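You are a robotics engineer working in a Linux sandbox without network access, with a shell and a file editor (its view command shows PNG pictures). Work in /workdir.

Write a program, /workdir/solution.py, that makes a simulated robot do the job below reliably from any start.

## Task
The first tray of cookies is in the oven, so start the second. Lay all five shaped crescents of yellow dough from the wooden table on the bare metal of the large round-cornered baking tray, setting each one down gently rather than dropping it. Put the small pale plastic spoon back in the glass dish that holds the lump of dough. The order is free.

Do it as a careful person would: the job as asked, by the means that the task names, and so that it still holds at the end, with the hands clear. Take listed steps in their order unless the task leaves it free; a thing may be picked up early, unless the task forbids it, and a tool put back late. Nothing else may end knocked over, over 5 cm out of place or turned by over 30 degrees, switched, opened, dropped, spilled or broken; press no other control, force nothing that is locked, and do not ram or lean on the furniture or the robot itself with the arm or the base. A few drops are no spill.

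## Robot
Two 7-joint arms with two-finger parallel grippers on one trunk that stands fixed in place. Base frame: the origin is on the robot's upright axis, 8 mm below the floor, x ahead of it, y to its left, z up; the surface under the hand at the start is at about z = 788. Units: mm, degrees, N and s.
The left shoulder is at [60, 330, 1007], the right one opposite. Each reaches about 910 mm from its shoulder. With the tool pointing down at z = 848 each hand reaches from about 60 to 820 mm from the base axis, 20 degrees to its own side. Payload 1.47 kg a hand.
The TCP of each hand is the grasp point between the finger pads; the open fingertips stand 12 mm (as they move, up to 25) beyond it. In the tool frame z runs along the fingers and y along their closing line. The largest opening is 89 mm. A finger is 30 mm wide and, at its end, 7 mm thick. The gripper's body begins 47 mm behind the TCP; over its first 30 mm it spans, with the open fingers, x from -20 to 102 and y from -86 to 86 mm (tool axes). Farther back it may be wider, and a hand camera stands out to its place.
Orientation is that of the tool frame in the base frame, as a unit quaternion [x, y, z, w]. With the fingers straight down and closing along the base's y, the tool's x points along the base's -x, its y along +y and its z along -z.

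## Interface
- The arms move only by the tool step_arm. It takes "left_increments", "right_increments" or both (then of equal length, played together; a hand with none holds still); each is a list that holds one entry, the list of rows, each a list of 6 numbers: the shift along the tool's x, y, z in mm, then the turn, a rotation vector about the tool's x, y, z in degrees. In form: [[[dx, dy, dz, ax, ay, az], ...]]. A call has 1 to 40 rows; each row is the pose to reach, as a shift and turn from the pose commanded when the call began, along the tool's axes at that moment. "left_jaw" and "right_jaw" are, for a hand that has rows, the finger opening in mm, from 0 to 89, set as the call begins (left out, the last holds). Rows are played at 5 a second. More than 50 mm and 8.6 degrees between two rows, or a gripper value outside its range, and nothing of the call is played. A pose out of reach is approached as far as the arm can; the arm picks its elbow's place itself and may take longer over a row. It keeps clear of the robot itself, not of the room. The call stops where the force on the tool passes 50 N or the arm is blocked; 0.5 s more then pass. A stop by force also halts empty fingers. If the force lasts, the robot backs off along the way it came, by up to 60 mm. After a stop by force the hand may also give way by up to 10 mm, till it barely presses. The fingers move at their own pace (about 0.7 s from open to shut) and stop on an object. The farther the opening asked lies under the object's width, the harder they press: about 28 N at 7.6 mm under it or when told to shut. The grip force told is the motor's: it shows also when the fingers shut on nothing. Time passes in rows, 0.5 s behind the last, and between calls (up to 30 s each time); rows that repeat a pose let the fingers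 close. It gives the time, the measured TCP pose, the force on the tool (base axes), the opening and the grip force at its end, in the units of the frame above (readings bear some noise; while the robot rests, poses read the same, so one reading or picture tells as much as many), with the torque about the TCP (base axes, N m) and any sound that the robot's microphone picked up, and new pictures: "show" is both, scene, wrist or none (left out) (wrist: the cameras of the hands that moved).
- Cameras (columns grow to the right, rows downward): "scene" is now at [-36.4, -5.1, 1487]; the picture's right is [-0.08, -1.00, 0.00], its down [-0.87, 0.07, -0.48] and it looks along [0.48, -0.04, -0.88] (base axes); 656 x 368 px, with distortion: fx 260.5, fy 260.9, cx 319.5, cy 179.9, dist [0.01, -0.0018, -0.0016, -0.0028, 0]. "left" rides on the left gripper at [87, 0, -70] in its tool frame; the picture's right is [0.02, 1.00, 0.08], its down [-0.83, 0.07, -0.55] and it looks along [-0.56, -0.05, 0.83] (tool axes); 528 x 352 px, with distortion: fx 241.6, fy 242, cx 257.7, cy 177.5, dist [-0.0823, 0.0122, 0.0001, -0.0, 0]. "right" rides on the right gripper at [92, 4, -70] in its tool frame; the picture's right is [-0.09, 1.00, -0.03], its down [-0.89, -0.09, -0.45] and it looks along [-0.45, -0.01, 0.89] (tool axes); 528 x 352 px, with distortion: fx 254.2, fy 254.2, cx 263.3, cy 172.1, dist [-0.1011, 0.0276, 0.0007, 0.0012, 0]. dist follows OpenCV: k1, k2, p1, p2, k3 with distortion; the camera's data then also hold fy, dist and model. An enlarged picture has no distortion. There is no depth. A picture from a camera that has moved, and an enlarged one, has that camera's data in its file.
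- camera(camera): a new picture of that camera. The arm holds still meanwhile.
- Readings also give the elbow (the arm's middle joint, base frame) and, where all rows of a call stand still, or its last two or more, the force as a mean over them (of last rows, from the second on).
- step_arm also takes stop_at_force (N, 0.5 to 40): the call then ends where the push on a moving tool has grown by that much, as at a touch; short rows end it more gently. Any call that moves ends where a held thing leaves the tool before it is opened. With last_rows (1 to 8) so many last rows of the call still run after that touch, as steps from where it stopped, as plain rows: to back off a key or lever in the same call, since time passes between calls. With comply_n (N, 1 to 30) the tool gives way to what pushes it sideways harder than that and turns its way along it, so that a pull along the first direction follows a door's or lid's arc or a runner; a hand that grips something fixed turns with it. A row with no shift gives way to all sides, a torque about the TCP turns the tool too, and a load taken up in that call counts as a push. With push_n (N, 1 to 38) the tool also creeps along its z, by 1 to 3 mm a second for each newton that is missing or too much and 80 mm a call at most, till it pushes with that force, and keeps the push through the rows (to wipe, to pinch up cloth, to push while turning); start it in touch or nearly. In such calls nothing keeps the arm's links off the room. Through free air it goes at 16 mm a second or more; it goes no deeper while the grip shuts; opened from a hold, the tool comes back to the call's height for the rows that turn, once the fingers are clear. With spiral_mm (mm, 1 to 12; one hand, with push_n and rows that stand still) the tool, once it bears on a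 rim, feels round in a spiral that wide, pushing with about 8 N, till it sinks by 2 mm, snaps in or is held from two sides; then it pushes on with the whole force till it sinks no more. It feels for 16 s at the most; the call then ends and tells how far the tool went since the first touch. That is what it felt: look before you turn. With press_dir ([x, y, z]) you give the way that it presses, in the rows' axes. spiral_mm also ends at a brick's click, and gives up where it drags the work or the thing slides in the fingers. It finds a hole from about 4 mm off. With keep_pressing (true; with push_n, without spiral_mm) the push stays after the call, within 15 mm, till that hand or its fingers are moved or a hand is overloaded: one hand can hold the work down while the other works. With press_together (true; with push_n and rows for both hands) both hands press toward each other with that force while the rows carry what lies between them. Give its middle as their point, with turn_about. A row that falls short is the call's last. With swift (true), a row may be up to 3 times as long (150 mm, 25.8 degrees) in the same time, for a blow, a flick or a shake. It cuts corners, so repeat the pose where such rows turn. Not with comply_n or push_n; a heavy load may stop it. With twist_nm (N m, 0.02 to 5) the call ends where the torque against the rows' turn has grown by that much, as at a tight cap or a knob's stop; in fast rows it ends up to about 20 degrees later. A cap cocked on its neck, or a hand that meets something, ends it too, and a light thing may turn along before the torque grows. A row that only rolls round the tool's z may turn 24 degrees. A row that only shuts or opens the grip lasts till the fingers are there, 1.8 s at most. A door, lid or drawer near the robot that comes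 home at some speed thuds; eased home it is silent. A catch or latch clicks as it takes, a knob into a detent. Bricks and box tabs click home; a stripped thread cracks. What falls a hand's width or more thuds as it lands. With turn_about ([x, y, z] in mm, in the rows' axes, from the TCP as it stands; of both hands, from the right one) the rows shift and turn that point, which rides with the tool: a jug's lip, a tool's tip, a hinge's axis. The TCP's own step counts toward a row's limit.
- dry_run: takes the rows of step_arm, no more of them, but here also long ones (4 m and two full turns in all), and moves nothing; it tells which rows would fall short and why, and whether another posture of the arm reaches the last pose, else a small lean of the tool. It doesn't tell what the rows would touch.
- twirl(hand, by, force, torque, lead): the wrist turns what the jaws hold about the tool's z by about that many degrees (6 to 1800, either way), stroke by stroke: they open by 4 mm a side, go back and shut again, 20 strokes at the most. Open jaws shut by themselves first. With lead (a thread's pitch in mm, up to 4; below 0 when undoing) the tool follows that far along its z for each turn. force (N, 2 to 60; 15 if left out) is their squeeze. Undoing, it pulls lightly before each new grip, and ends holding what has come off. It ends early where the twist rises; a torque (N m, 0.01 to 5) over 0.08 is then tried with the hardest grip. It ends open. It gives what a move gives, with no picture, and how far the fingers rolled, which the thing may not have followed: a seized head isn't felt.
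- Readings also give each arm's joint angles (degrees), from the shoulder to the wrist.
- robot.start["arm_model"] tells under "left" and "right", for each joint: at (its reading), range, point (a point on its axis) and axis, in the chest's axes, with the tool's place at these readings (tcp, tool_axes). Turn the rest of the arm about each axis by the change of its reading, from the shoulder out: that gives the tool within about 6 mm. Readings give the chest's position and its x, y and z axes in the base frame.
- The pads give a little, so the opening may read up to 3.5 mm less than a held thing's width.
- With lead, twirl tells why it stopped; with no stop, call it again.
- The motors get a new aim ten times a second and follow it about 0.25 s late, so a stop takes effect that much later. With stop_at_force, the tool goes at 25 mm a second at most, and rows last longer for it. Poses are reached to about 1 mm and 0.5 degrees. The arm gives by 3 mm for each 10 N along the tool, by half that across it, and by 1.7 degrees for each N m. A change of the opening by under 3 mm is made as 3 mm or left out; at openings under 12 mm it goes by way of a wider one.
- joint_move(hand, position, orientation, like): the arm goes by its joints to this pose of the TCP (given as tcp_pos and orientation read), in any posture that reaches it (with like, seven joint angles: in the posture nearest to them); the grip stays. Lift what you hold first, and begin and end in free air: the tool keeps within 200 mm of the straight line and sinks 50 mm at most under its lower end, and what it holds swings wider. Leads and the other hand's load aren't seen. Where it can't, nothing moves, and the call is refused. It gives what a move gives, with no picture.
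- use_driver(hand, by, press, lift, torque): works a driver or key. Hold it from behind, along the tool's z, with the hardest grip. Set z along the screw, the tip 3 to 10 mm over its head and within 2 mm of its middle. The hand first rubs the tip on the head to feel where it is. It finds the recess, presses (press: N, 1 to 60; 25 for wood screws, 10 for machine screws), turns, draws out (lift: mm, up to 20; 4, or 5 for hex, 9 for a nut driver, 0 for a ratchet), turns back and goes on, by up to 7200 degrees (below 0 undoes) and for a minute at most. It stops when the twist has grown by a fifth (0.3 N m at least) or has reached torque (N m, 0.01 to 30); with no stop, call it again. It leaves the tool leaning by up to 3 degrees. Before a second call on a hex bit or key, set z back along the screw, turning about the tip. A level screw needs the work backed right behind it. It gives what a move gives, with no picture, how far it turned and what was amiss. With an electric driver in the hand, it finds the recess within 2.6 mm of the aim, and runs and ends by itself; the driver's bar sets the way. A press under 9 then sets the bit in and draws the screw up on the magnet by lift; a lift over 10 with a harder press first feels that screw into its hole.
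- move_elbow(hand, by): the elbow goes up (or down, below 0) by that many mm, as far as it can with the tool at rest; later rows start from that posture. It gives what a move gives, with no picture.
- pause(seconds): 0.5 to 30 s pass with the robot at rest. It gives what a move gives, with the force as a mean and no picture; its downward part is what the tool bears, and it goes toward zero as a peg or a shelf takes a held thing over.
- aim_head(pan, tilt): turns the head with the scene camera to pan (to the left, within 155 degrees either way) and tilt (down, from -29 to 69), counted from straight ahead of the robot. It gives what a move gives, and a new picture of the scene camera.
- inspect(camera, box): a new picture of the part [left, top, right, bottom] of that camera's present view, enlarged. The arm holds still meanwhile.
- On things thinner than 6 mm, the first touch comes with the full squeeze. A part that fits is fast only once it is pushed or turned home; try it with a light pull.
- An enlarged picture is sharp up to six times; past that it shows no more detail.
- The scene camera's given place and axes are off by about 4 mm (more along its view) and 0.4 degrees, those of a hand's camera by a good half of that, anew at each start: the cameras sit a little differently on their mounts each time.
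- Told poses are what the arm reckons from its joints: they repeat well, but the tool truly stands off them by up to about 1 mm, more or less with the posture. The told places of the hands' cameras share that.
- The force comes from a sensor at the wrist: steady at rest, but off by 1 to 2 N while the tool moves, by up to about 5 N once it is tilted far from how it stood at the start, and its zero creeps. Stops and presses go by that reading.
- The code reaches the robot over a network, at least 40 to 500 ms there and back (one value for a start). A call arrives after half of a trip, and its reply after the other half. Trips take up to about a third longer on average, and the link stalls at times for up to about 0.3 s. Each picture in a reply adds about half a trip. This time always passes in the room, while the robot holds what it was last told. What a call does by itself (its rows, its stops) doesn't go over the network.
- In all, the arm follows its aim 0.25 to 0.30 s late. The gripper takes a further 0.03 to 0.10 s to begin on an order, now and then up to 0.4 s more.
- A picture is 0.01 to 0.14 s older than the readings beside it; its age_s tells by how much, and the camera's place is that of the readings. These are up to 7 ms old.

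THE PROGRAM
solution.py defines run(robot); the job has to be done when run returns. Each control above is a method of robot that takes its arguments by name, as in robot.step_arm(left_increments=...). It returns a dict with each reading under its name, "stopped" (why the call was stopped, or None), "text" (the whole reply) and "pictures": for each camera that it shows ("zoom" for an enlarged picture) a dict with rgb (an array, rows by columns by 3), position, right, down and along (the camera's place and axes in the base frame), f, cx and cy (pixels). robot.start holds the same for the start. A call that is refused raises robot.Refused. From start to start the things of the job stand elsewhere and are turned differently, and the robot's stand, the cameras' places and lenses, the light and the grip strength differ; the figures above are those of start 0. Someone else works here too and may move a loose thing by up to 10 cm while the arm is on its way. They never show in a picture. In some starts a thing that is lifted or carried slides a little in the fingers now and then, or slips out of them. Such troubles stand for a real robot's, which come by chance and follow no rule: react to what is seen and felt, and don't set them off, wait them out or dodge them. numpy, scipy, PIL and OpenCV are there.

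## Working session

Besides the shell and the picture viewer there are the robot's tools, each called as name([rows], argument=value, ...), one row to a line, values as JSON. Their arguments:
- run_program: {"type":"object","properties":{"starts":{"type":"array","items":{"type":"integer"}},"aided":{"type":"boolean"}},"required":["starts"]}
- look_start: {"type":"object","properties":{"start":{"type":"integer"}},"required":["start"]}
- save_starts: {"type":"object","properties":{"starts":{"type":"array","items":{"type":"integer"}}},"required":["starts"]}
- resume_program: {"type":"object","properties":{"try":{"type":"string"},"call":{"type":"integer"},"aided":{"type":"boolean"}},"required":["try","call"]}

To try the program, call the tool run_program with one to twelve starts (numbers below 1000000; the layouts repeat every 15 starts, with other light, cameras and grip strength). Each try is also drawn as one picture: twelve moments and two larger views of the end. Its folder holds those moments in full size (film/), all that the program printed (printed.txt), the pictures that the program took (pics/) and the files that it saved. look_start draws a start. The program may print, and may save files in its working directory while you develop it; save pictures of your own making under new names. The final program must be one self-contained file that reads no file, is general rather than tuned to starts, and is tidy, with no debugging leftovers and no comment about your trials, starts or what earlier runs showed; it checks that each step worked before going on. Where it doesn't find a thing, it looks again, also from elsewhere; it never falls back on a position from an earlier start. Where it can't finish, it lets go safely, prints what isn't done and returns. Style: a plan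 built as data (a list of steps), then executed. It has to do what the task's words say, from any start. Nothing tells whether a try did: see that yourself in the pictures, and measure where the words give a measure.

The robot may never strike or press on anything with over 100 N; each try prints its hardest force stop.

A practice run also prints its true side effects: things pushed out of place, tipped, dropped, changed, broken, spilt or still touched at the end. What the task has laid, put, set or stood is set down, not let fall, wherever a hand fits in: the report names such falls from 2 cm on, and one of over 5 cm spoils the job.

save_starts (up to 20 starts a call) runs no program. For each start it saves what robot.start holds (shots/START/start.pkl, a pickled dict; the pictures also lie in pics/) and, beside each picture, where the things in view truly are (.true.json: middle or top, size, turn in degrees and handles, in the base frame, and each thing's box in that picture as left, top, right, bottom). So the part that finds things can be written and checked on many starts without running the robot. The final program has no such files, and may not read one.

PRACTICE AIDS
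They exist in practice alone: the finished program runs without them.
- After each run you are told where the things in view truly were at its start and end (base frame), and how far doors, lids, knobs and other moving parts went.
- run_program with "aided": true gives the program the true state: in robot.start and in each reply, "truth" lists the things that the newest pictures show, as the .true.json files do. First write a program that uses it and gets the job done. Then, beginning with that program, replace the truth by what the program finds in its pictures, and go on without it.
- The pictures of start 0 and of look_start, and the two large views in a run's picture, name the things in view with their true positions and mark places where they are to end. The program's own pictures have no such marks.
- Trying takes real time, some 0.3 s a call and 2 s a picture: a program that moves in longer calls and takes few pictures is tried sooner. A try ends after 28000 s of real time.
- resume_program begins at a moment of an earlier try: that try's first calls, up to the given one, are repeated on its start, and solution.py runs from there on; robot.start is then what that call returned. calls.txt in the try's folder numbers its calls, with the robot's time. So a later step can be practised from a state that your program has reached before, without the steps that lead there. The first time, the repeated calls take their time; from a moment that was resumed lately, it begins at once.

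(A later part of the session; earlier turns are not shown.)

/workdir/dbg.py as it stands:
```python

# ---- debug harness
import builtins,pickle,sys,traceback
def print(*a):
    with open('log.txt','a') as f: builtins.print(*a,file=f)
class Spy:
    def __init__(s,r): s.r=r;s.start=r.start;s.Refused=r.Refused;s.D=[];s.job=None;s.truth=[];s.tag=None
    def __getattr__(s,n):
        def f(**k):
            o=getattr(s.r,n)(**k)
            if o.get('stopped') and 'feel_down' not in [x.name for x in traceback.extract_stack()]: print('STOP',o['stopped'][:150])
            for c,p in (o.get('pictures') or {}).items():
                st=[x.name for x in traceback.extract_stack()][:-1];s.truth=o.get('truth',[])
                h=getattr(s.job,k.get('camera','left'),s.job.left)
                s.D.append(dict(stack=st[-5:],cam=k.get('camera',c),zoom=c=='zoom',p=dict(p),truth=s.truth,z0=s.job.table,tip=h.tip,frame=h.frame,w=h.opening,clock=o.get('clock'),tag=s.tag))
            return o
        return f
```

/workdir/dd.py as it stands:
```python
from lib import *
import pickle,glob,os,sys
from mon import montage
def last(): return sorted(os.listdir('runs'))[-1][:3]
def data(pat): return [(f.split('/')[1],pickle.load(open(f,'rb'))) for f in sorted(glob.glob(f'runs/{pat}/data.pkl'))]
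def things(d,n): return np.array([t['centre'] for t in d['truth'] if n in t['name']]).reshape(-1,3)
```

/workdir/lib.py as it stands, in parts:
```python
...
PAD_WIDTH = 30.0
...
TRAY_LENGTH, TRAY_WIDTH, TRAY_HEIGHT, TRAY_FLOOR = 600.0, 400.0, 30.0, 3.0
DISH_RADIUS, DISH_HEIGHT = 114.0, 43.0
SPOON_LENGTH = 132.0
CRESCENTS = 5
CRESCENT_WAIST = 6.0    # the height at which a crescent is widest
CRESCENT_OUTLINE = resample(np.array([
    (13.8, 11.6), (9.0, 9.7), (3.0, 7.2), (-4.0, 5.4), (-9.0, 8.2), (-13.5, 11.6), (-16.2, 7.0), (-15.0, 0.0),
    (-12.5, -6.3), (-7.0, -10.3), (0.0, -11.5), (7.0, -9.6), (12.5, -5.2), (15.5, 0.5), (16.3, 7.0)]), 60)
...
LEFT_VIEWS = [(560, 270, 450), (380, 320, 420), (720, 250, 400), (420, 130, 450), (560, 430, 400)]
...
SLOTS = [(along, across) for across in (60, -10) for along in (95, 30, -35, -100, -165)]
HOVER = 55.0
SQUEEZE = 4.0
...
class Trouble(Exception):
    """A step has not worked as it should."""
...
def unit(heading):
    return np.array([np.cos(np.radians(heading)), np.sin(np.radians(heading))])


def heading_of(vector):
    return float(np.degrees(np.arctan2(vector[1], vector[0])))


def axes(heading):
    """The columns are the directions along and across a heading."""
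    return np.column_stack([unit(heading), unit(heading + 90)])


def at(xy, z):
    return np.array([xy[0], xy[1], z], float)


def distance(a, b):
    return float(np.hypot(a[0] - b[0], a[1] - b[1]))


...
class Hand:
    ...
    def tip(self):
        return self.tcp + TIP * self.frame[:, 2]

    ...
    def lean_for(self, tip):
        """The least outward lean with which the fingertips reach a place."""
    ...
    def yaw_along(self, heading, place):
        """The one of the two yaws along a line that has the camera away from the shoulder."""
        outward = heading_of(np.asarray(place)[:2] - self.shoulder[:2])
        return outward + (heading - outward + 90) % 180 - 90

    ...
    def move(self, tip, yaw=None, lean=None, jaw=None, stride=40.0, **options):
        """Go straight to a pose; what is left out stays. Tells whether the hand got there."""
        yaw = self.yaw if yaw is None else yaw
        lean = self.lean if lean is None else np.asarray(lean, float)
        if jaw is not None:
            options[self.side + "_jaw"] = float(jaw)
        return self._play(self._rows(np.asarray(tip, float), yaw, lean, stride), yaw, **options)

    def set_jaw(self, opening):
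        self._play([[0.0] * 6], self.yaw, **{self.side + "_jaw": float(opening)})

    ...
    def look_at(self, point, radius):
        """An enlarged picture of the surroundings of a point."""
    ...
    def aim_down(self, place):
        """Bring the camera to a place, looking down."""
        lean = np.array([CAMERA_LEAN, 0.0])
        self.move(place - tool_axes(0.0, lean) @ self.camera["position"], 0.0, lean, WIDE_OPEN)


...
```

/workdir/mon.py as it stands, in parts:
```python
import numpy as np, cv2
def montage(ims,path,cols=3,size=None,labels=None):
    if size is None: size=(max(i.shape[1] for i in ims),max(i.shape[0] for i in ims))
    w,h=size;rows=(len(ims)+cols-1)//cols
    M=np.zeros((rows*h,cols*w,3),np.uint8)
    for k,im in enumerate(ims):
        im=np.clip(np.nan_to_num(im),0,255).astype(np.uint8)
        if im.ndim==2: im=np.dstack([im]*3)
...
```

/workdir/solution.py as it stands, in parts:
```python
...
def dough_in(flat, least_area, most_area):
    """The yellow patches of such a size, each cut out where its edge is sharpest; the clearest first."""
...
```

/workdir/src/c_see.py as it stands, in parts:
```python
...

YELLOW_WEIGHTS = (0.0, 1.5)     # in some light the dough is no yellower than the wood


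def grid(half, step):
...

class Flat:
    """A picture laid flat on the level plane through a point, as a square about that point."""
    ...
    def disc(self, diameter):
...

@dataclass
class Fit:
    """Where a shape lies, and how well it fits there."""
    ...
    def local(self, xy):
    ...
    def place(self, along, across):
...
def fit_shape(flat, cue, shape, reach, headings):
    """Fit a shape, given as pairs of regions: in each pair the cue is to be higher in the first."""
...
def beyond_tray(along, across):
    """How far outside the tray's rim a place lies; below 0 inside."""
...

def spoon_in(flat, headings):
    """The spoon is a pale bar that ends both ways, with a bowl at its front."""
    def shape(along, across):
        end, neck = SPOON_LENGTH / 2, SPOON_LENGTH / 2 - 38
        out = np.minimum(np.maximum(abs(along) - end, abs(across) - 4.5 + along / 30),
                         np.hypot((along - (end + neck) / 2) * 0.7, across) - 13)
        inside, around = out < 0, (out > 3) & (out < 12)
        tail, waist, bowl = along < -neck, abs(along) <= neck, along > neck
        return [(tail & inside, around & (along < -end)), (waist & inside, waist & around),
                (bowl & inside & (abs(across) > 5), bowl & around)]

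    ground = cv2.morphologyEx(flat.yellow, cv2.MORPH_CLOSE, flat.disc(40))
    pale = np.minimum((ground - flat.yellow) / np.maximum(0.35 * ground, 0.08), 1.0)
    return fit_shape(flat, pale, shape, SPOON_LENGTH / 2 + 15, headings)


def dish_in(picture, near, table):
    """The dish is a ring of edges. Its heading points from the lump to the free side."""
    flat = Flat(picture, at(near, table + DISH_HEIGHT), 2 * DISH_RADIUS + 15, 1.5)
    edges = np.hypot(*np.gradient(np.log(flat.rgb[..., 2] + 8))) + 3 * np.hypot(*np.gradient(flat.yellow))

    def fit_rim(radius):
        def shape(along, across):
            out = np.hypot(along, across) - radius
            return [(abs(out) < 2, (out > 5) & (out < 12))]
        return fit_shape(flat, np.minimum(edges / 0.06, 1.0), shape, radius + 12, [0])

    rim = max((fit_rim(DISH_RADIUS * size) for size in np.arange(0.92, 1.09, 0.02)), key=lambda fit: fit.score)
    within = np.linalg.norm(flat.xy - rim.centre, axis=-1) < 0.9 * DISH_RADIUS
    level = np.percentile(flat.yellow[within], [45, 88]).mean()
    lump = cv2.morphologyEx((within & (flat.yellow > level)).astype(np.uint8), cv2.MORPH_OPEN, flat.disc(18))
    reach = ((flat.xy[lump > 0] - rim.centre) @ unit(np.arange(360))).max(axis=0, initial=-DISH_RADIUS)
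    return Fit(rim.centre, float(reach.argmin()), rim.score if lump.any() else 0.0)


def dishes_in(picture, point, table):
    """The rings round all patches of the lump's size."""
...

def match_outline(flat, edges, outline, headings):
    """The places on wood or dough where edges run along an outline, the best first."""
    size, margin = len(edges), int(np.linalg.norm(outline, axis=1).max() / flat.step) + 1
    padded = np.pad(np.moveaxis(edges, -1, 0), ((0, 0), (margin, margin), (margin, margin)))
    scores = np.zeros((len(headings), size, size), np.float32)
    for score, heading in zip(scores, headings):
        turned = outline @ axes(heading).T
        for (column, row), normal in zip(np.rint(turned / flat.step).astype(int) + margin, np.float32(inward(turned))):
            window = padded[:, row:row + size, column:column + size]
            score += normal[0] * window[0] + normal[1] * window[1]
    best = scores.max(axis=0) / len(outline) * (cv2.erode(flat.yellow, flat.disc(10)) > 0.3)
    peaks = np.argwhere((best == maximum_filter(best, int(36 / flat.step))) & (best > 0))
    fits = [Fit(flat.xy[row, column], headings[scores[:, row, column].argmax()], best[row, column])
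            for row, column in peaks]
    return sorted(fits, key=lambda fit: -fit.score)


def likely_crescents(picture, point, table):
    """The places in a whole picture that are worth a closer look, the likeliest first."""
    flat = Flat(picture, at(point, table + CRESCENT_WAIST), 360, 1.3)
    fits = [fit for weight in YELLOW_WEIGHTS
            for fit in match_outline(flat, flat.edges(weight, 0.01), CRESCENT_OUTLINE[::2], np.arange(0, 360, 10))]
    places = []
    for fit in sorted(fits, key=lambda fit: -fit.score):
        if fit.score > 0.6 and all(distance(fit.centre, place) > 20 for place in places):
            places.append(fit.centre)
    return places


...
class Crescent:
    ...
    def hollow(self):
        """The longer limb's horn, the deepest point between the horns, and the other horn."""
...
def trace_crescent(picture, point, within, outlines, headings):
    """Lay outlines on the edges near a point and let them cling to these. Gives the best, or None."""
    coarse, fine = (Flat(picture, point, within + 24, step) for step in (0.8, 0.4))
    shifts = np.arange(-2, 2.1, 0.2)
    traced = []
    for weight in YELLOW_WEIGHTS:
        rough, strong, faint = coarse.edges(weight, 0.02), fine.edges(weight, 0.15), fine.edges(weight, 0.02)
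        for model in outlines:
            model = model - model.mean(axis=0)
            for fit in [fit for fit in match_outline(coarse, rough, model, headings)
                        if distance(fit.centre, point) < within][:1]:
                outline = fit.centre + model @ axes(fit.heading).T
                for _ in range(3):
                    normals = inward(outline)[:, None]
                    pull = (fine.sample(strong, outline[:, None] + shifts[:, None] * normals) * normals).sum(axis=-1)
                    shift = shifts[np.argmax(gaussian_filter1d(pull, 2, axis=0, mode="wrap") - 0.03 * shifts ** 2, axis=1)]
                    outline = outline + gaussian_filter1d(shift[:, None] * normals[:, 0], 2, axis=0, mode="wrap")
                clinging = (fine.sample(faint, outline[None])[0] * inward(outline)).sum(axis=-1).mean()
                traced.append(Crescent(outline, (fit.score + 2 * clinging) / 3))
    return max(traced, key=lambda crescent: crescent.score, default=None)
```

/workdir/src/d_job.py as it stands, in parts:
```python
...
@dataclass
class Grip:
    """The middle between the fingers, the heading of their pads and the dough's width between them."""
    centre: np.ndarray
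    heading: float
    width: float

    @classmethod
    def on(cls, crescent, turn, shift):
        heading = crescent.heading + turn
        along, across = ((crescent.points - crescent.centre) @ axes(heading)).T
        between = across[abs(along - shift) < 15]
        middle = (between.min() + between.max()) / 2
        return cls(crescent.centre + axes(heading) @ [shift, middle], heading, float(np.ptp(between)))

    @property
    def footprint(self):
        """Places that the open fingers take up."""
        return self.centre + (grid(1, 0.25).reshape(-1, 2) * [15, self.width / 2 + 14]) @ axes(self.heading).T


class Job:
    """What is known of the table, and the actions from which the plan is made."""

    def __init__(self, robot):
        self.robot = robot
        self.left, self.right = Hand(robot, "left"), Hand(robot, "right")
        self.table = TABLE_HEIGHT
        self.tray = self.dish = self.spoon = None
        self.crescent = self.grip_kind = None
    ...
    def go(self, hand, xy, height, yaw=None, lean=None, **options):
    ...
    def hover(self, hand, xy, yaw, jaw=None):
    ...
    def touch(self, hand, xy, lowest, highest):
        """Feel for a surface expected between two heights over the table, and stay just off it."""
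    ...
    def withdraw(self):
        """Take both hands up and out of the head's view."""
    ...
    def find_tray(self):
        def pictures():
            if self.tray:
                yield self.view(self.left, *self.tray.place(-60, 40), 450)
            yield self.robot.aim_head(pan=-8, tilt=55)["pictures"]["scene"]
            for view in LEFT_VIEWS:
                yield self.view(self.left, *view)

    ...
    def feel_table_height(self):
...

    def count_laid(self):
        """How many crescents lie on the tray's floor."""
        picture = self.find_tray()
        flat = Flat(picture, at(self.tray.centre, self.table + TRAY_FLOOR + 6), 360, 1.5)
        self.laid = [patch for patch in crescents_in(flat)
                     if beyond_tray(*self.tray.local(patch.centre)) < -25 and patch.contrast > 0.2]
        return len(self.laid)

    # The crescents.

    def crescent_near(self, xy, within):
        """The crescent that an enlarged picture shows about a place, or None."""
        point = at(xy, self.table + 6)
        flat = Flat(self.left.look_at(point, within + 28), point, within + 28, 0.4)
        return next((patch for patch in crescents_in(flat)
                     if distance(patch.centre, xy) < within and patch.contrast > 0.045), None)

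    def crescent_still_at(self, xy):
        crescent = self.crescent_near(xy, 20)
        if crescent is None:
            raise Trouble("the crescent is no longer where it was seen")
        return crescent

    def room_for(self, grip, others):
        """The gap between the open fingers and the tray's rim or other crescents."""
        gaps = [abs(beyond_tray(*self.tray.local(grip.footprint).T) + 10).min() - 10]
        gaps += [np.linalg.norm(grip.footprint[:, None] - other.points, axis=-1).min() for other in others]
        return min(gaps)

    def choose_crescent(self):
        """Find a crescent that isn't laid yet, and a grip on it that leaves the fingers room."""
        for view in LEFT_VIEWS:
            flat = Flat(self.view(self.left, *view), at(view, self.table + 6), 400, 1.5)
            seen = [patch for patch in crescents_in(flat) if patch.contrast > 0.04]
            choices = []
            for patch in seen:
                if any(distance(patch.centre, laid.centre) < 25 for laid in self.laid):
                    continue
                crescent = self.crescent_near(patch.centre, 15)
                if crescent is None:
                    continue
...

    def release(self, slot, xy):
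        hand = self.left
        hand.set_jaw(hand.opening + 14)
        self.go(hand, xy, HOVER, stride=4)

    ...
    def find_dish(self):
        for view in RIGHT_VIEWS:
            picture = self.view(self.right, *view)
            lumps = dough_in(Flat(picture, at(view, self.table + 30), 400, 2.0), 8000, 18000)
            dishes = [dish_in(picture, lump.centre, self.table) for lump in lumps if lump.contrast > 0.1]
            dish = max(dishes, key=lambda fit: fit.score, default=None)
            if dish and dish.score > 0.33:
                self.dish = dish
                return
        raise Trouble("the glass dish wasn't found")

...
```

View /workdir/v/m0.png

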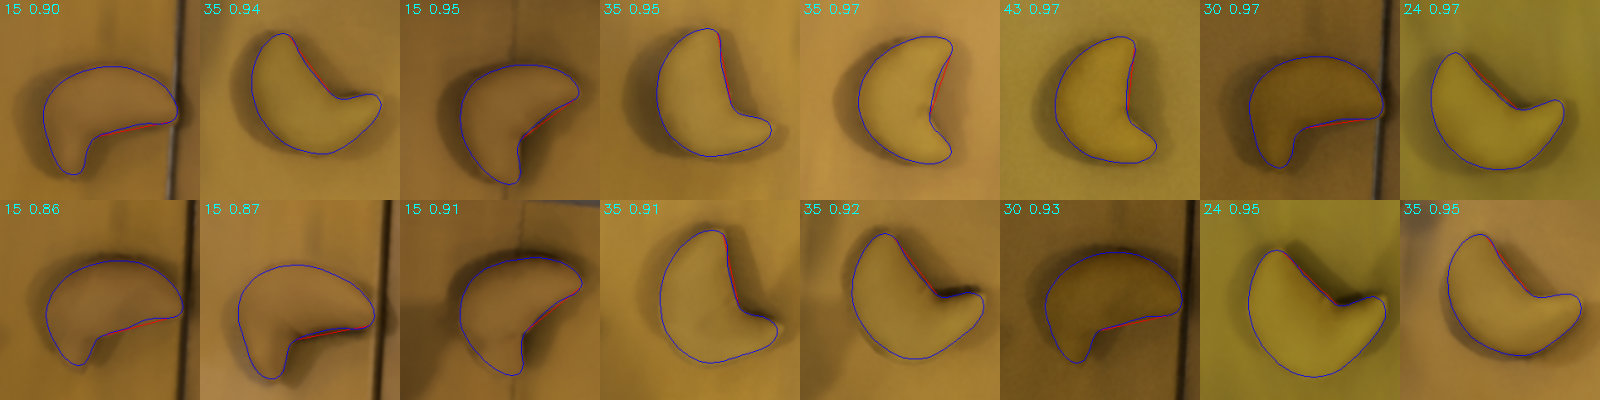

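```bash
cd /workdir; python - <<'E'
from dd import *
ims=[]
for f,D in data('012_start22'):
    A={'truth':sum([e['truth'] for e in D],[])}
    for d in D:
        if d['tag']=='right':
            F=Flat(d['p'],things(A,'spoon')[0],110,1);ims+=[d['p']['rgb'],F.yellow*400]
for f,D in data('011*'):
    d=D[-1];F=Flat(d['p'],things(d,'glass')[0],125,1);ims+=[F.rgb,F.yellow*400,[e for e in D if 'lay_spoon' in e['stack']][0]['p']['rgb']]
    r=spoon_in(F,np.arange(0,360,6));print(distance(r.centre,things(d,'spoon')[0]),r.score)
    e=[e for e in D if 'lay_spoon' in e['stack']][0];g=things(d,'glass')[0];r=dish_in(e['p'],g,e['z0']);r2=dish_in(D[-2]['p'],g,e['z0']);print('dish from hover',r.centre-g[:2],r.score,r.heading,r2.heading,heading_of(g-things(d,'lump')[0])%360)
    ims.append(Flat(e['p'],g+[0,0,22],140,1).rgb)
montage(ims,'v/m0.png',8,(230,190))
E
```

```text
7.615773105863909 0.477539986371994
dish from hover [-43.5  16.5] 0.2667466700077057 217.0 128.0 121.75948008481281
14.317821063276353 0.47953000664711
dish from hover [ 4.5 55.5] 0.230147585272789 149.0 187.0 177.70938995736148
21.93171219946131 0.474778950214386
dish from hover [-36.  -6.] 0.28386589884757996 214.0 216.0 210.57922687248902
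```

View /workdir/v/m0.png

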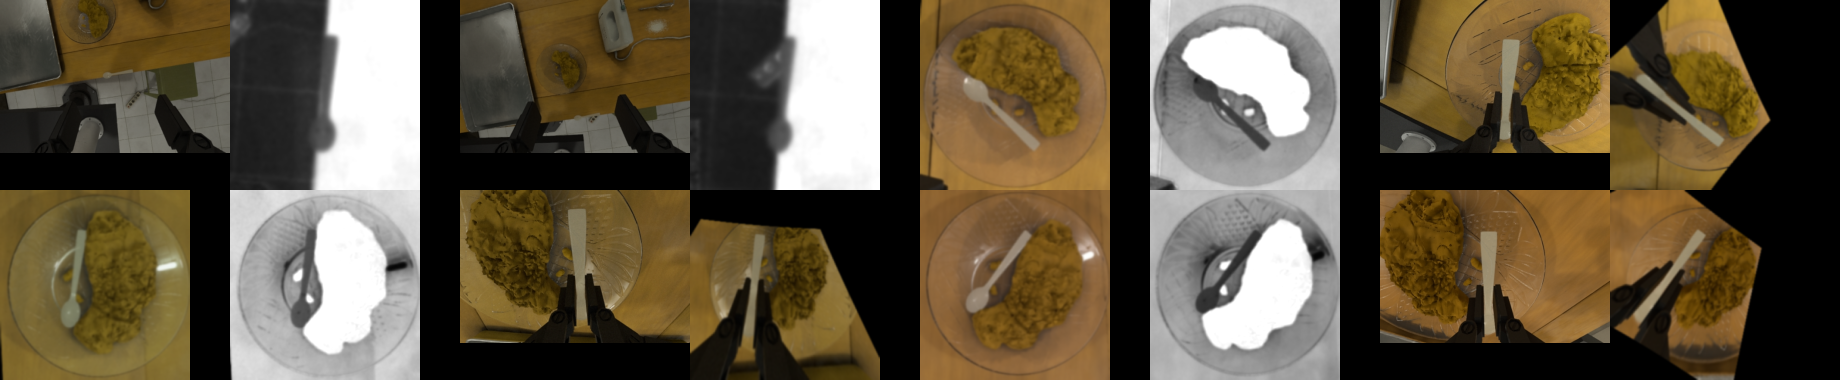

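```bash
cd /workdir; python - <<'E'
s=open('src/c_see.py').read()
i=s.index('def spoon_in');j=s.index('    within = np.linalg')
s=s[:i]+'''def spoon_in(flat, headings):
    """The spoon is a pale bar with a bowl at its front. One side is enough: it may lie along the table's edge."""
    end = SPOON_LENGTH / 2
    neck = end - 38

    def left_side(along, across):
        out = np.minimum(np.maximum(abs(along) - end, abs(across) - 5 + along / 25),
                         np.hypot((along - (end + neck) / 2) * 0.7, across) - 13)
        inside, around = (across >= 0) & (out < 0), (across >= 0) & (out >= 0) & (out < 9)
        tail, waist, bowl = along < -neck, abs(along) <= neck, along > neck
        bulge = bowl & inside & (across > 5)
        return [(tail & inside, around & (along < -end) & (across < 7)), (tail & inside, tail & around),
                (waist & inside, waist & around), (bulge, waist & around), (bulge, bowl & around)]

    def right_side(along, across):
        return left_side(along, -across)

    ground = np.median(flat.yellow[flat.yellow >= 0.5 * np.percentile(flat.yellow, 98)])
    pale = np.clip((0.85 * ground - flat.yellow) / (0.25 * ground), 0, 1)
    return max((fit_shape(flat, pale, side, end + 15, headings) for side in (left_side, right_side)),
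               key=lambda fit: fit.score)


def dish_in(picture, near, table):
    """The dish is a ring that is paler inside than outside. Its heading points from the lump to the free side."""
    flat = Flat(picture, at(near, table + DISH_HEIGHT), 2 * DISH_RADIUS + 15, 1.5)
    edges = flat.edges(W, EPS)
    circle = DISH_RADIUS * unit(np.arange(0, 360, 3)).T
    rim = max((fit for size in np.arange(0.92, 1.085, 0.01) for fit in match_outline(flat, edges, size * circle, [0])),
              key=lambda fit: fit.score)
'''+s[j:]
s=s.replace(" / len(outline) * (cv2.erode(flat.yellow, flat.disc(10)) > 0.3)"," / len(outline) * allowed")
s=s.replace('''def match_outline(flat, edges, outline, headings):
    """The places on wood or dough where''','''def match_outline(flat, edges, outline, headings, allowed=True):
    """The allowed places where''')
s=s.replace('''    fits = [fit for weight in YELLOW_WEIGHTS
            for fit in match_outline(flat, flat.edges(weight, 0.01), CRESCENT_OUTLINE[::2], np.arange(0, 360, 10))]
''','''    yellow = cv2.erode(flat.yellow, flat.disc(10)) > 0.3
    fits = []
    for weight in YELLOW_WEIGHTS:
        fits += match_outline(flat, flat.edges(weight, 0.01), CRESCENT_OUTLINE[::2], np.arange(0, 360, 10), yellow)
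''')
s=s.replace('''            for fit in [fit for fit in match_outline(coarse, rough, model, headings)
                        if distance(fit.centre, point) < within][:1]:''','''            for fit in match_outline(coarse, rough, model, headings, allowed)[:1]:''')
s=s.replace('''    shifts = np.arange(-2''','''    allowed = (np.linalg.norm(coarse.xy - point[:2], axis=-1) < within) & (coarse.yellow > 0.3)
    shifts = np.arange(-2''')
open('src/c_see.py','w').write(s)
E
cat src/[a-c]_*.py > lib.py
cat > t5.py <<'E'
from dd import *
import lib
DD=data('01[12]*')
for f,D in DD:
    A={'truth':sum([e['truth'] for e in D],[])};print(f,end=' ')
    for d in D:
        if d['tag']=='right' or 'find_spoon' in d['stack']:
            r=spoon_in(Flat(d['p'],at(d['p']['position'],d['z0']+4),400,2.5),range(0,360,6));print('sp %d %.2f'%(distance(r.centre,things(A,'spoon')[0]),r.score),end=' ')
        if 'take_spoon' in d['stack']:
            r=spoon_in(Flat(d['p'],things(A,'spoon')[0],110,1),range(0,360,3));print('hov',r.centre-things(A,'spoon')[0,:2],'%.2f'%r.score,end=' ')
        if d['tag']=='end':
            r=spoon_in(Flat(d['p'],things(d,'glass')[0],125,1.5),range(0,360,4));print('in',r.centre-things(d,'spoon')[0,:2],'%.2f'%r.score,end=' ')
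    print()
for lib.W,lib.EPS in[(-3,.01),(-10,.03),(-10,.1),(-100,.3)]:
    o=[];h=[]
    for f,D in DD:
        g=things({'truth':sum([e['truth'] for e in D],[])},'glass')[0]
        for d in D:
            if d['tag']=='right' or 'lay_spoon' in d['stack']:
                r=dish_in(d['p'],g+20,d['z0']);(o if d['tag'] else h).append('%d/%.2f'%(distance(r.centre,g),r.score))
    print(lib.W,lib.EPS,*o,'hover',*h)
E
python t5.py
```

```text
011_start15 sp 4 0.83 hov [-4.  1.] 0.85 in [-34.  -44.5] 0.50 
011_start21 sp 4 0.84 hov [-2.  0.] 0.87 in [  8.  -16.5] 0.59 
011_start23 sp 3 0.76 hov [ 0. -2.] 0.83 in [ 18.  -13.5] 0.63 
012_start15 sp 2 0.88 sp 3 0.86 
012_start20 sp 0 0.75 sp 1 0.71 
012_start22 sp 4 0.77 sp 2 0.76 
012_start23 sp 1 0.73 sp 3 0.79 
012_start24 sp 2 0.73 sp 77 0.52 
012_start30 sp 2 0.87 sp 4 0.84 
012_start35 sp 2 0.80 sp 4 0.70 
012_start43 sp 4 0.74 sp 3 0.66 
012_start55 sp 1 0.81 sp 2 0.77 
012_start58 sp 6 0.72 sp 7 0.66 
-3 0.01 1/0.59 1/0.97 3/0.57 1/0.64 8/0.63 4/0.89 1/0.42 0/0.95 2/0.53 1/0.95 2/0.87 3/0.96 4/0.63 2/0.97 4/0.55 5/0.85 2/0.69 1/0.73 196/0.30 6/0.97 hover 2/0.47 2/0.41 11/0.46
-10 0.03 1/0.59 1/0.98 3/0.56 1/0.58 6/0.63 2/0.92 13/0.44 0/0.94 1/0.52 1/0.94 2/0.84 3/0.97 3/0.62 2/0.97 1/0.55 5/0.90 2/0.82 1/0.74 10/0.32 6/0.97 hover 1/0.45 2/0.41 3/0.42
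-10 0.1 1/0.54 1/0.87 2/0.43 1/0.45 8/0.52 2/0.71 2/0.35 0/0.76 2/0.45 1/0.74 2/0.72 3/0.84 3/0.57 2/0.84 4/0.45 4/0.69 2/0.59 1/0.55 8/0.28 6/0.83 hover 1/0.42 2/0.36 1/0.37
-100 0.3 1/0.59 2/0.98 2/0.57 1/0.55 6/0.63 2/0.93 11/0.46 3/0.94 7/0.53 4/0.93 2/0.78 3/0.98 8/0.63 2/0.98 4/0.56 1/0.91 2/0.85 0/0.76 11/0.32 6/0.97 hover 2/0.44 2/0.38 3/0.41
```

```bash
cd /workdir; python - <<'E'
s=open('src/c_see.py').read()
s=s.replace("flat.edges(W, EPS)","flat.edges(PALE_WEIGHT, 0.03)")
s=s.replace('''than the wood
''','''than the wood
PALE_WEIGHT = -10.0
''')
open('src/c_see.py','w').write(s)
s=open('src/d_job.py').read()
i=s.index('@dataclass\nclass Grip');j=s.index('class Job')
s=s[:i]+'''class Grip:
    """How the fingers take a crescent, with their pads along a heading and abreast of a point."""

    def __init__(self, crescent, point, heading):
        along, across = ((crescent.outline - point) @ axes(heading)).T
        between = abs(along) < PAD_WIDTH / 2
        self.heading = heading
        self.width = float(np.ptp(across[between]))
        self.centre = point + (across[between].min() + self.width / 2) * unit(heading + 90)
        self.pinched = self.centre + (along[between].min() + 6) * unit(heading)


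def grips_on(crescent):
    """The grips from best to worst: a horn that is pressed against a pad tends to cling to it."""
    long, notch, short = crescent.hollow
    limbs = [heading_of(horn - notch) for horn in (long, short)]
    return [*[Grip(crescent, notch + (PAD_WIDTH / 2 + GAP) * unit(limb), limb) for limb in limbs],
            Grip(crescent, crescent.centre, heading_of(long - short))]


def footprint(centre, heading, opening):
    """Places that the fingers take up."""
    return centre + (grid(0.5, 0.125).reshape(-1, 2) * [PAD_WIDTH, opening + 20]) @ axes(heading).T


'''+s[j:]
s=s.replace("self.tray.place(-60, 40), 450","self.tray.place(10, 100), 500")
i=s.index('    def count_laid');j=s.index('    def release')
s=s[:i]+'''    def count_laid(self):
        """How many crescents lie on the tray's floor."""
        picture = self.find_tray()
        flat = Flat(picture, at(self.tray.centre, self.table + TRAY_FLOOR + CRESCENT_WAIST), 360, 1.5)
        floor = beyond_tray(*np.moveaxis(self.tray.local(flat.xy), -1, 0)) < -25
        patches = flat.patches(np.median(flat.yellow[floor]) + 0.25, 200, 1000)
        self.laid = [xy for patch in patches if beyond_tray(*self.tray.local(xy := patch.mean(axis=0))) < -25]
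        return len(self.laid)

    # The crescents.

    def trace(self, xy, outlines, headings):
        """The crescent that an enlarged picture shows about a place, or None."""
        point = at(xy, self.table + CRESCENT_WAIST)
        crescent = trace_crescent(self.left.look_at(point, 46), point, 18, outlines, headings)
        return crescent if crescent and crescent.score > 0.78 else None

    def crescent_shift(self):
        """How far the chosen crescent seems to lie from where it was traced."""
        seen = self.trace(self.crescent.centre, [self.crescent.outline], [0])
        if seen is None:
            raise Trouble("the crescent is no longer as it was seen")
        return seen.centre - self.crescent.centre

    def room_for(self, grip, others):
        """The gap between the open fingers and the tray's rim or other crescents."""
        fingers = footprint(grip.centre, grip.heading, grip.width + 8)
        gaps = [np.linalg.norm(fingers - xy, axis=1).min() - 14 for xy in others]
        return min([abs(beyond_tray(*self.tray.local(fingers).T) + 10).min() - 10, *gaps])

    def choose_crescent(self):
        """Find a crescent that isn't laid yet, and a grip on it that leaves the fingers room."""
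        for view in LEFT_VIEWS:
            places = likely_crescents(self.view(self.left, *view), view, self.table)
            choices = []
            for xy in places:
                if any(distance(xy, laid) < 25 for laid in self.laid) or distance(xy, self.left.shoulder) > 830:
                    continue
                self.left.aim_down(at(xy, self.table + 340))
                crescent = self.trace(xy, [CRESCENT_OUTLINE * size for size in (0.93, 1.0, 1.07)], np.arange(0, 360, 5))
                if crescent is None:
                    continue
                others = [other for other in places[:CRESCENTS] if other is not xy]
                for rank, grip in enumerate(grips_on(crescent)):
                    grip.rank, grip.room = rank, self.room_for(grip, others)
                    choices.append((min(self.room_for(grip, others) - 3, 0) - 3 * rank, crescent, grip))
                if max(choice[0] for choice in choices) == 0:
                    break
            if choices:
                _, self.crescent, self.grip = max(choices, key=lambda choice: choice[0])
                return
        raise Trouble("no crescent was found on the table")

    def true_up_camera(self):
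        """Seen from opposite yaws, a crescent seems to shift by twice the camera's error."""
        hand = self.left
        shifts = []
        for yaw in (-90, 90):
            self.hover(hand, self.crescent.centre, yaw, jaw=55)
            shifts.append(self.crescent_shift())
        if distance(*shifts) > 14:
            raise Trouble("the crescent moved between two looks")
        hand.camera_error += at((shifts[1] - shifts[0]) / 2, 0) @ hand.frame

    def holds_dough(self):
        point = self.left.tip + self.left.frame @ self.pinched
        flat = Flat(self.left.look_at(point, 40), point, 3, 0.5)
        return np.median(flat.yellow) > 0.35

    def take_crescent(self):
        hand, grip = self.left, self.grip
        self.hover(hand, self.crescent.centre, hand.yaw_along(grip.heading, grip.centre), jaw=55)
        xy = grip.centre + self.crescent_shift()
        self.hover(hand, xy, hand.yaw, jaw=grip.width + 8)
        self.touch(hand, xy, -5, 16)
        hand.set_jaw(grip.width - SQUEEZE)
        self.pinched = at(grip.pinched - grip.centre, 7) @ hand.frame
        self.go(hand, xy, 42, stride=8)
        if not self.holds_dough():
            raise Trouble("the crescent didn't come up with the fingers")

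    def lay_crescent(self):
        hand = self.left
        slots = [self.tray.place(*slot) for slot in SLOTS]
        free = [xy for xy in slots if all(distance(xy, laid) > 50 for laid in self.laid)]
        slot = min(free, key=lambda xy: np.linalg.norm(hand.lean_for(at(xy, self.table + HOVER))))
        swing = heading_of(slot - hand.shoulder[:2]) - heading_of(hand.tip - hand.shoulder)
        xy = slot + axes(swing) @ (self.grip.centre - self.crescent.centre)
        self.go(hand, xy, 42, hand.yaw + swing, axes(swing) @ hand.lean, stride=25)
        if not self.holds_dough():
            raise Trouble("the crescent slipped out on the way")
        self.touch(hand, xy, -3, 12)
        self.release(slot, xy)

'''+s[j:]
s=s.replace('''            picture = self.view(self.right, *view)
            lumps = dough_in(Flat(picture, at(view, self.table + 30), 400, 2.0), 8000, 18000)
            dishes = [dish_in(picture, lump.centre, self.table) for lump in lumps if lump.contrast > 0.1]
''','''            dishes = dishes_in(self.view(self.right, *view), view, self.table)
''').replace("dish.score > 0.33","dish.score > 0.45")
open('src/d_job.py','w').write(s)
E
cat > ex7.py <<'E'
GAP=0.5
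def run(robot):
    global GAP,SQUEEZE
    robot=Spy(robot);J=robot.job=Job(robot);L=J.left
    tr=[t for t in robot.start['truth'] if 'tray' in t['name']][0];z0=tr['foot_top_z'][0]
    def near():
        C=[t for t in robot.truth if 'cres' in t['name']]
        return min(C,key=lambda t:distance(t['centre'],L.tip)) if C else {'centre':[0,0,0],'top_z':0}
    hd=J.holds_dough
    def holds():
        hd();return near()['centre'][2]>z0+25
    J.holds_dough=holds
    def info(): return 'r%d room %d gap %s sq %s g %.1f limb %d lean %d'%(J.grip.rank,J.grip.room,GAP,SQUEEZE,J.grip.width,distance(*J.crescent.hollow[:2]),np.linalg.norm(L.lean))
    def release(slot,xy):
        a=near();w=L.opening;mode=(k+int(z0))%2
        out=L.frame[:2,0]*np.sign(L.frame[:2,0]@(xy-slot))
        L.set_jaw(w+14)
        if mode==1:
            xy=xy+out*24;L.move(at(xy,L.tip[2]+1),stride=4)
        L.move(at(xy,J.table+HOVER),stride=4)
        L.move(at(slot,J.table+HOVER),jaw=55)
        L.look_at(at(slot,z0+9),45);e=near()
        print('REL',mode,info(),'w',w,'z',a['centre'][2]-z0,'d',(np.subtract(e['centre'],a['centre'])[:2]@axes(heading_of(out))).round().astype(int),'h',e['top_z']-z0-3)
    J.release=release
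    try:
        J.withdraw();J.find_tray();J.feel_table_height()
        J.choose_crescent()
        try: J.true_up_camera()
        except Trouble as e: print(e)
        for k in range(8):
            if J.count_laid()>=5: break
            if k==0: print('cal',L.camera_error.round(1),'tray',(J.tray.centre-tr['centre'][:2]).round())
            try: J.choose_crescent();J.take_crescent();J.lay_crescent()
            except Trouble as e:
                print('TROUBLE',e,info(),L.opening,near()['centre'],near()['top_z']-z0,L.tip.round())
                if 'get to' in str(e): print(L.reading['left_joint angles'],L.reading['left_elbow'],L.reading['text'][-200:])
                L.set_jaw(40)
    except Exception: print(traceback.format_exc()[-600:])
    pickle.dump(robot.D,open('data.pkl','wb'))
E
cat src/[a-d]_*.py > lib.py; cat lib.py dbg.py ex7.py > solution.py; python -c "import solution"
```

```text
(no output)
```

run_program(starts=[15,21,23,20,22,24], aided=true)

```text
start 15: the program ran to its end; ended at 253 s after 165 calls; force stops 0; side effects: none; picture: runs/013_start15/film.png
truly, at the start (base frame, mm): dough crescent middle [520.0, 373.0, 794.0]; round-cornered baking tray middle [607.0, 5.0, 803.0], turned -84.0 degrees; dough crescent middle [541.0, 276.0, 794.0]; dough crescent middle [751.0, 257.0, 794.0]; dough crescent middle [602.0, 291.0, 794.0]; dough crescent middle [359.0, 350.0, 794.0]; plastic spoon middle [332.0, -398.0, 790.0], turned -85.0 degrees; glass dish middle [535.0, -389.0, 810.0], turned -72.0 degrees; dough bit middle [506.0, -369.0, 798.0]; dough bit middle [539.0, -362.0, 797.0]
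truly, at the end (base frame, mm): dough crescent middle [566.0, 65.0, 797.0]; round-cornered baking tray middle [607.0, 5.0, 803.0], turned -84.0 degrees; dough crescent middle [698.0, 69.0, 798.0]; dough crescent middle [507.0, 107.0, 800.0]; dough crescent middle [626.0, 63.0, 797.0]; dough crescent middle [503.0, 56.0, 797.0]; plastic spoon middle [332.0, -398.0, 790.0], turned -85.0 degrees; glass dish middle [535.0, -389.0, 810.0], turned -72.0 degrees; dough lump middle [548.0, -410.0, 808.0]; mixer speed slider middle [721.0, -648.0, 942.0], slid to 0.0 (shut 0.0, open 24.0); dough bit middle [506.0, -369.0, 798.0]; dough bit middle [539.0, -362.0, 797.0]; hand mixer middle [692.0, -652.0, 863.0], turned -83.0 degrees
truly, parts that move: mixer speed slider slides from 0 (shut) to 24 (open) mm: 0 at the start, 0 to 0 on the way, 0 at the end

start 21: the program ran to its end; ended at 519 s after 317 calls; force stops 0; side effects: none; picture: runs/013_start21/film.png
truly, at the start (base frame, mm): dough crescent middle [278.0, 282.0, 788.0]; round-cornered baking tray middle [567.0, -32.0, 797.0], turned -95.0 degrees; dough crescent middle [414.0, 237.0, 788.0]; dough crescent middle [763.0, 222.0, 788.0]; dough crescent middle [808.0, 346.0, 788.0]; dough crescent middle [347.0, 229.0, 788.0]; plastic spoon middle [413.0, -561.0, 784.0], turned 29.0 degrees; glass dish middle [658.0, -446.0, 804.0], turned -14.0 degrees; dough bit middle [638.0, -429.0, 791.0]; dough bit middle [626.0, -461.0, 792.0]; dough lump middle [683.0, -447.0, 802.0]
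truly, at the end (base frame, mm): dough crescent middle [604.0, 28.0, 791.0]; round-cornered baking tray middle [567.0, -32.0, 797.0], turned -95.0 degrees; dough crescent middle [676.0, 19.0, 791.0]; dough crescent middle [421.0, 46.0, 793.0]; dough crescent middle [474.0, 66.0, 791.0]; dough crescent middle [546.0, 30.0, 791.0]; plastic spoon middle [413.0, -561.0, 784.0], turned 29.0 degrees; glass dish middle [658.0, -446.0, 804.0], turned -14.0 degrees; mixer speed slider middle [634.0, -689.0, 936.0], slid to 0.0 (shut 0.0, open 24.0); dough bit middle [626.0, -461.0, 792.0]; dough bit middle [638.0, -429.0, 791.0]; dough lump middle [683.0, -447.0, 802.0]; hand mixer middle [605.0, -691.0, 857.0], turned -88.0 degrees
truly, parts that move: mixer speed slider slides from 0 (shut) to 24 (open) mm: 0 at the start, 0 to 0 on the way, 0 at the end

start 23: the program ran to its end; ended at 574 s after 331 calls; force stops 0; side effects: none; picture: runs/013_start23/film.png
truly, at the start (base frame, mm): dough crescent middle [467.0, 244.0, 778.0]; round-cornered baking tray middle [637.0, -124.0, 788.0], turned -90.0 degrees; dough crescent middle [585.0, 166.0, 778.0]; dough crescent middle [791.0, 165.0, 778.0]; dough crescent middle [787.0, 216.0, 778.0]; dough crescent middle [445.0, 183.0, 778.0]; plastic spoon middle [400.0, -514.0, 775.0], turned 50.0 degrees; glass dish middle [649.0, -492.0, 794.0], turned 16.0 degrees
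truly, at the end (base frame, mm): dough crescent middle [528.0, -22.0, 781.0]; round-cornered baking tray middle [637.0, -124.0, 788.0], turned -90.0 degrees; dough crescent middle [630.0, -75.0, 784.0]; dough crescent middle [563.0, -77.0, 787.0]; dough crescent middle [478.0, -64.0, 781.0]; dough crescent middle [546.0, -81.0, 782.0]; plastic spoon middle [400.0, -514.0, 775.0], turned 50.0 degrees; glass dish middle [649.0, -492.0, 794.0], turned 16.0 degrees; dough bit middle [622.0, -486.0, 782.0]; dough lump middle [671.0, -479.0, 792.0]; dough bit middle [628.0, -520.0, 783.0]; mixer speed slider middle [678.0, -785.0, 927.0], slid to 0.0 (shut 0.0, open 24.0)
truly, parts that move: mixer speed slider slides from 0 (shut) to 24 (open) mm: 0 at the start, 0 to 0 on the way, 0 at the end

start 20: the program ran to its end; ended at 243 s after 140 calls; force stops 0; side effects: none; picture: runs/013_start20/film.png
truly, at the start (base frame, mm): dough crescent middle [537.0, 269.0, 777.0]; round-cornered baking tray middle [578.0, -32.0, 787.0], turned -82.0 degrees; dough crescent middle [541.0, 327.0, 777.0]; dough crescent middle [676.0, 320.0, 777.0]; dough crescent middle [743.0, 244.0, 777.0]; dough crescent middle [296.0, 300.0, 777.0]; plastic spoon middle [345.0, -408.0, 773.0], turned 136.0 degrees; glass dish middle [599.0, -432.0, 793.0], turned -44.0 degrees
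truly, at the end (base frame, mm): dough crescent middle [667.0, 46.0, 780.0]; round-cornered baking tray middle [578.0, -32.0, 787.0], turned -82.0 degrees; dough crescent middle [602.0, 37.0, 780.0]; dough crescent middle [410.0, 7.0, 780.0]; dough crescent middle [537.0, 27.0, 780.0]; dough crescent middle [473.0, 18.0, 780.0]; plastic spoon middle [345.0, -408.0, 773.0], turned 136.0 degrees; glass dish middle [599.0, -432.0, 793.0], turned -44.0 degrees; mixer speed slider middle [713.0, -681.0, 926.0], slid to 0.0 (shut 0.0, open 24.0); dough bit middle [564.0, -429.0, 781.0]; dough lump middle [621.0, -445.0, 791.0]; dough bit middle [590.0, -407.0, 780.0]; hand mixer middle [684.0, -687.0, 847.0], turned -81.0 degrees
truly, parts that move: mixer speed slider slides from 0 (shut) to 24 (open) mm: 0 at the start, 0 to 0 on the way, 0 at the end

start 22: the program ran to its end; ended at 605 s after 363 calls; force stops 0; side effects: none; picture: runs/013_start22/film.png
truly, at the start (base frame, mm): dough crescent middle [680.0, 340.0, 790.0]; round-cornered baking tray middle [606.0, -12.0, 799.0], turned 97.0 degrees; dough crescent middle [749.0, 313.0, 790.0]; dough crescent middle [423.0, 295.0, 789.0]; dough crescent middle [578.0, 392.0, 790.0]; dough crescent middle [312.0, 332.0, 790.0]; plastic spoon middle [331.0, -486.0, 786.0], turned -85.0 degrees; glass dish middle [575.0, -383.0, 806.0], turned -87.0 degrees; dough bit middle [553.0, -356.0, 794.0]; dough bit middle [587.0, -358.0, 793.0]; dough lump middle [582.0, -407.0, 804.0]
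truly, at the end (base frame, mm): dough crescent middle [634.0, 51.0, 793.0]; round-cornered baking tray middle [606.0, -12.0, 799.0], turned 97.0 degrees; dough crescent middle [504.0, 20.0, 793.0]; dough crescent middle [569.0, 48.0, 792.0]; dough crescent middle [694.0, 61.0, 792.0]; dough crescent middle [312.0, 331.0, 790.0]; plastic spoon middle [331.0, -486.0, 786.0], turned -85.0 degrees; glass dish middle [575.0, -383.0, 806.0], turned -87.0 degrees; dough lump middle [582.0, -407.0, 804.0]; mixer speed slider middle [756.0, -623.0, 938.0], slid to 0.0 (shut 0.0, open 24.0); dough bit middle [553.0, -356.0, 794.0]; dough bit middle [587.0, -358.0, 793.0]; hand mixer middle [728.0, -629.0, 859.0], turned -82.0 degrees
truly, parts that move: mixer speed slider slides from 0 (shut) to 24 (open) mm: 0 at the start, 0 to 0 on the way, 0 at the end

start 24: the program ran to its end; ended at 253 s after 140 calls; force stops 0; side effects: none; picture: runs/013_start24/film.png
truly, at the start (base frame, mm): dough crescent middle [525.0, 248.0, 788.0]; round-cornered baking tray middle [596.0, -155.0, 797.0], turned -92.0 degrees; dough crescent middle [626.0, 170.0, 788.0]; dough crescent middle [812.0, 116.0, 788.0]; dough crescent middle [666.0, 84.0, 788.0]; dough crescent middle [354.0, 193.0, 788.0]; plastic spoon middle [335.0, -653.0, 784.0], turned 92.0 degrees; glass dish middle [560.0, -520.0, 804.0], turned -101.0 degrees; dough bit middle [545.0, -488.0, 792.0]; dough bit middle [577.0, -499.0, 791.0]
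truly, at the end (base frame, mm): dough crescent middle [478.0, -97.0, 791.0]; round-cornered baking tray middle [596.0, -155.0, 797.0], turned -92.0 degrees; dough crescent middle [568.0, -91.0, 791.0]; dough crescent middle [434.0, -157.0, 791.0]; dough crescent middle [565.0, -160.0, 791.0]; dough crescent middle [498.0, -162.0, 791.0]; plastic spoon middle [335.0, -653.0, 784.0], turned 92.0 degrees; glass dish middle [560.0, -520.0, 804.0], turned -101.0 degrees; dough bit middle [545.0, -488.0, 792.0]; dough lump middle [561.0, -545.0, 802.0]; dough bit middle [577.0, -499.0, 791.0]; mixer speed slider middle [612.0, -818.0, 936.0], slid to 0.0 (shut 0.0, open 24.0)
truly, parts that move: mixer speed slider slides from 0 (shut) to 24 (open) mm: 0 at the start, 0 to 0 on the way, 0 at the end
```

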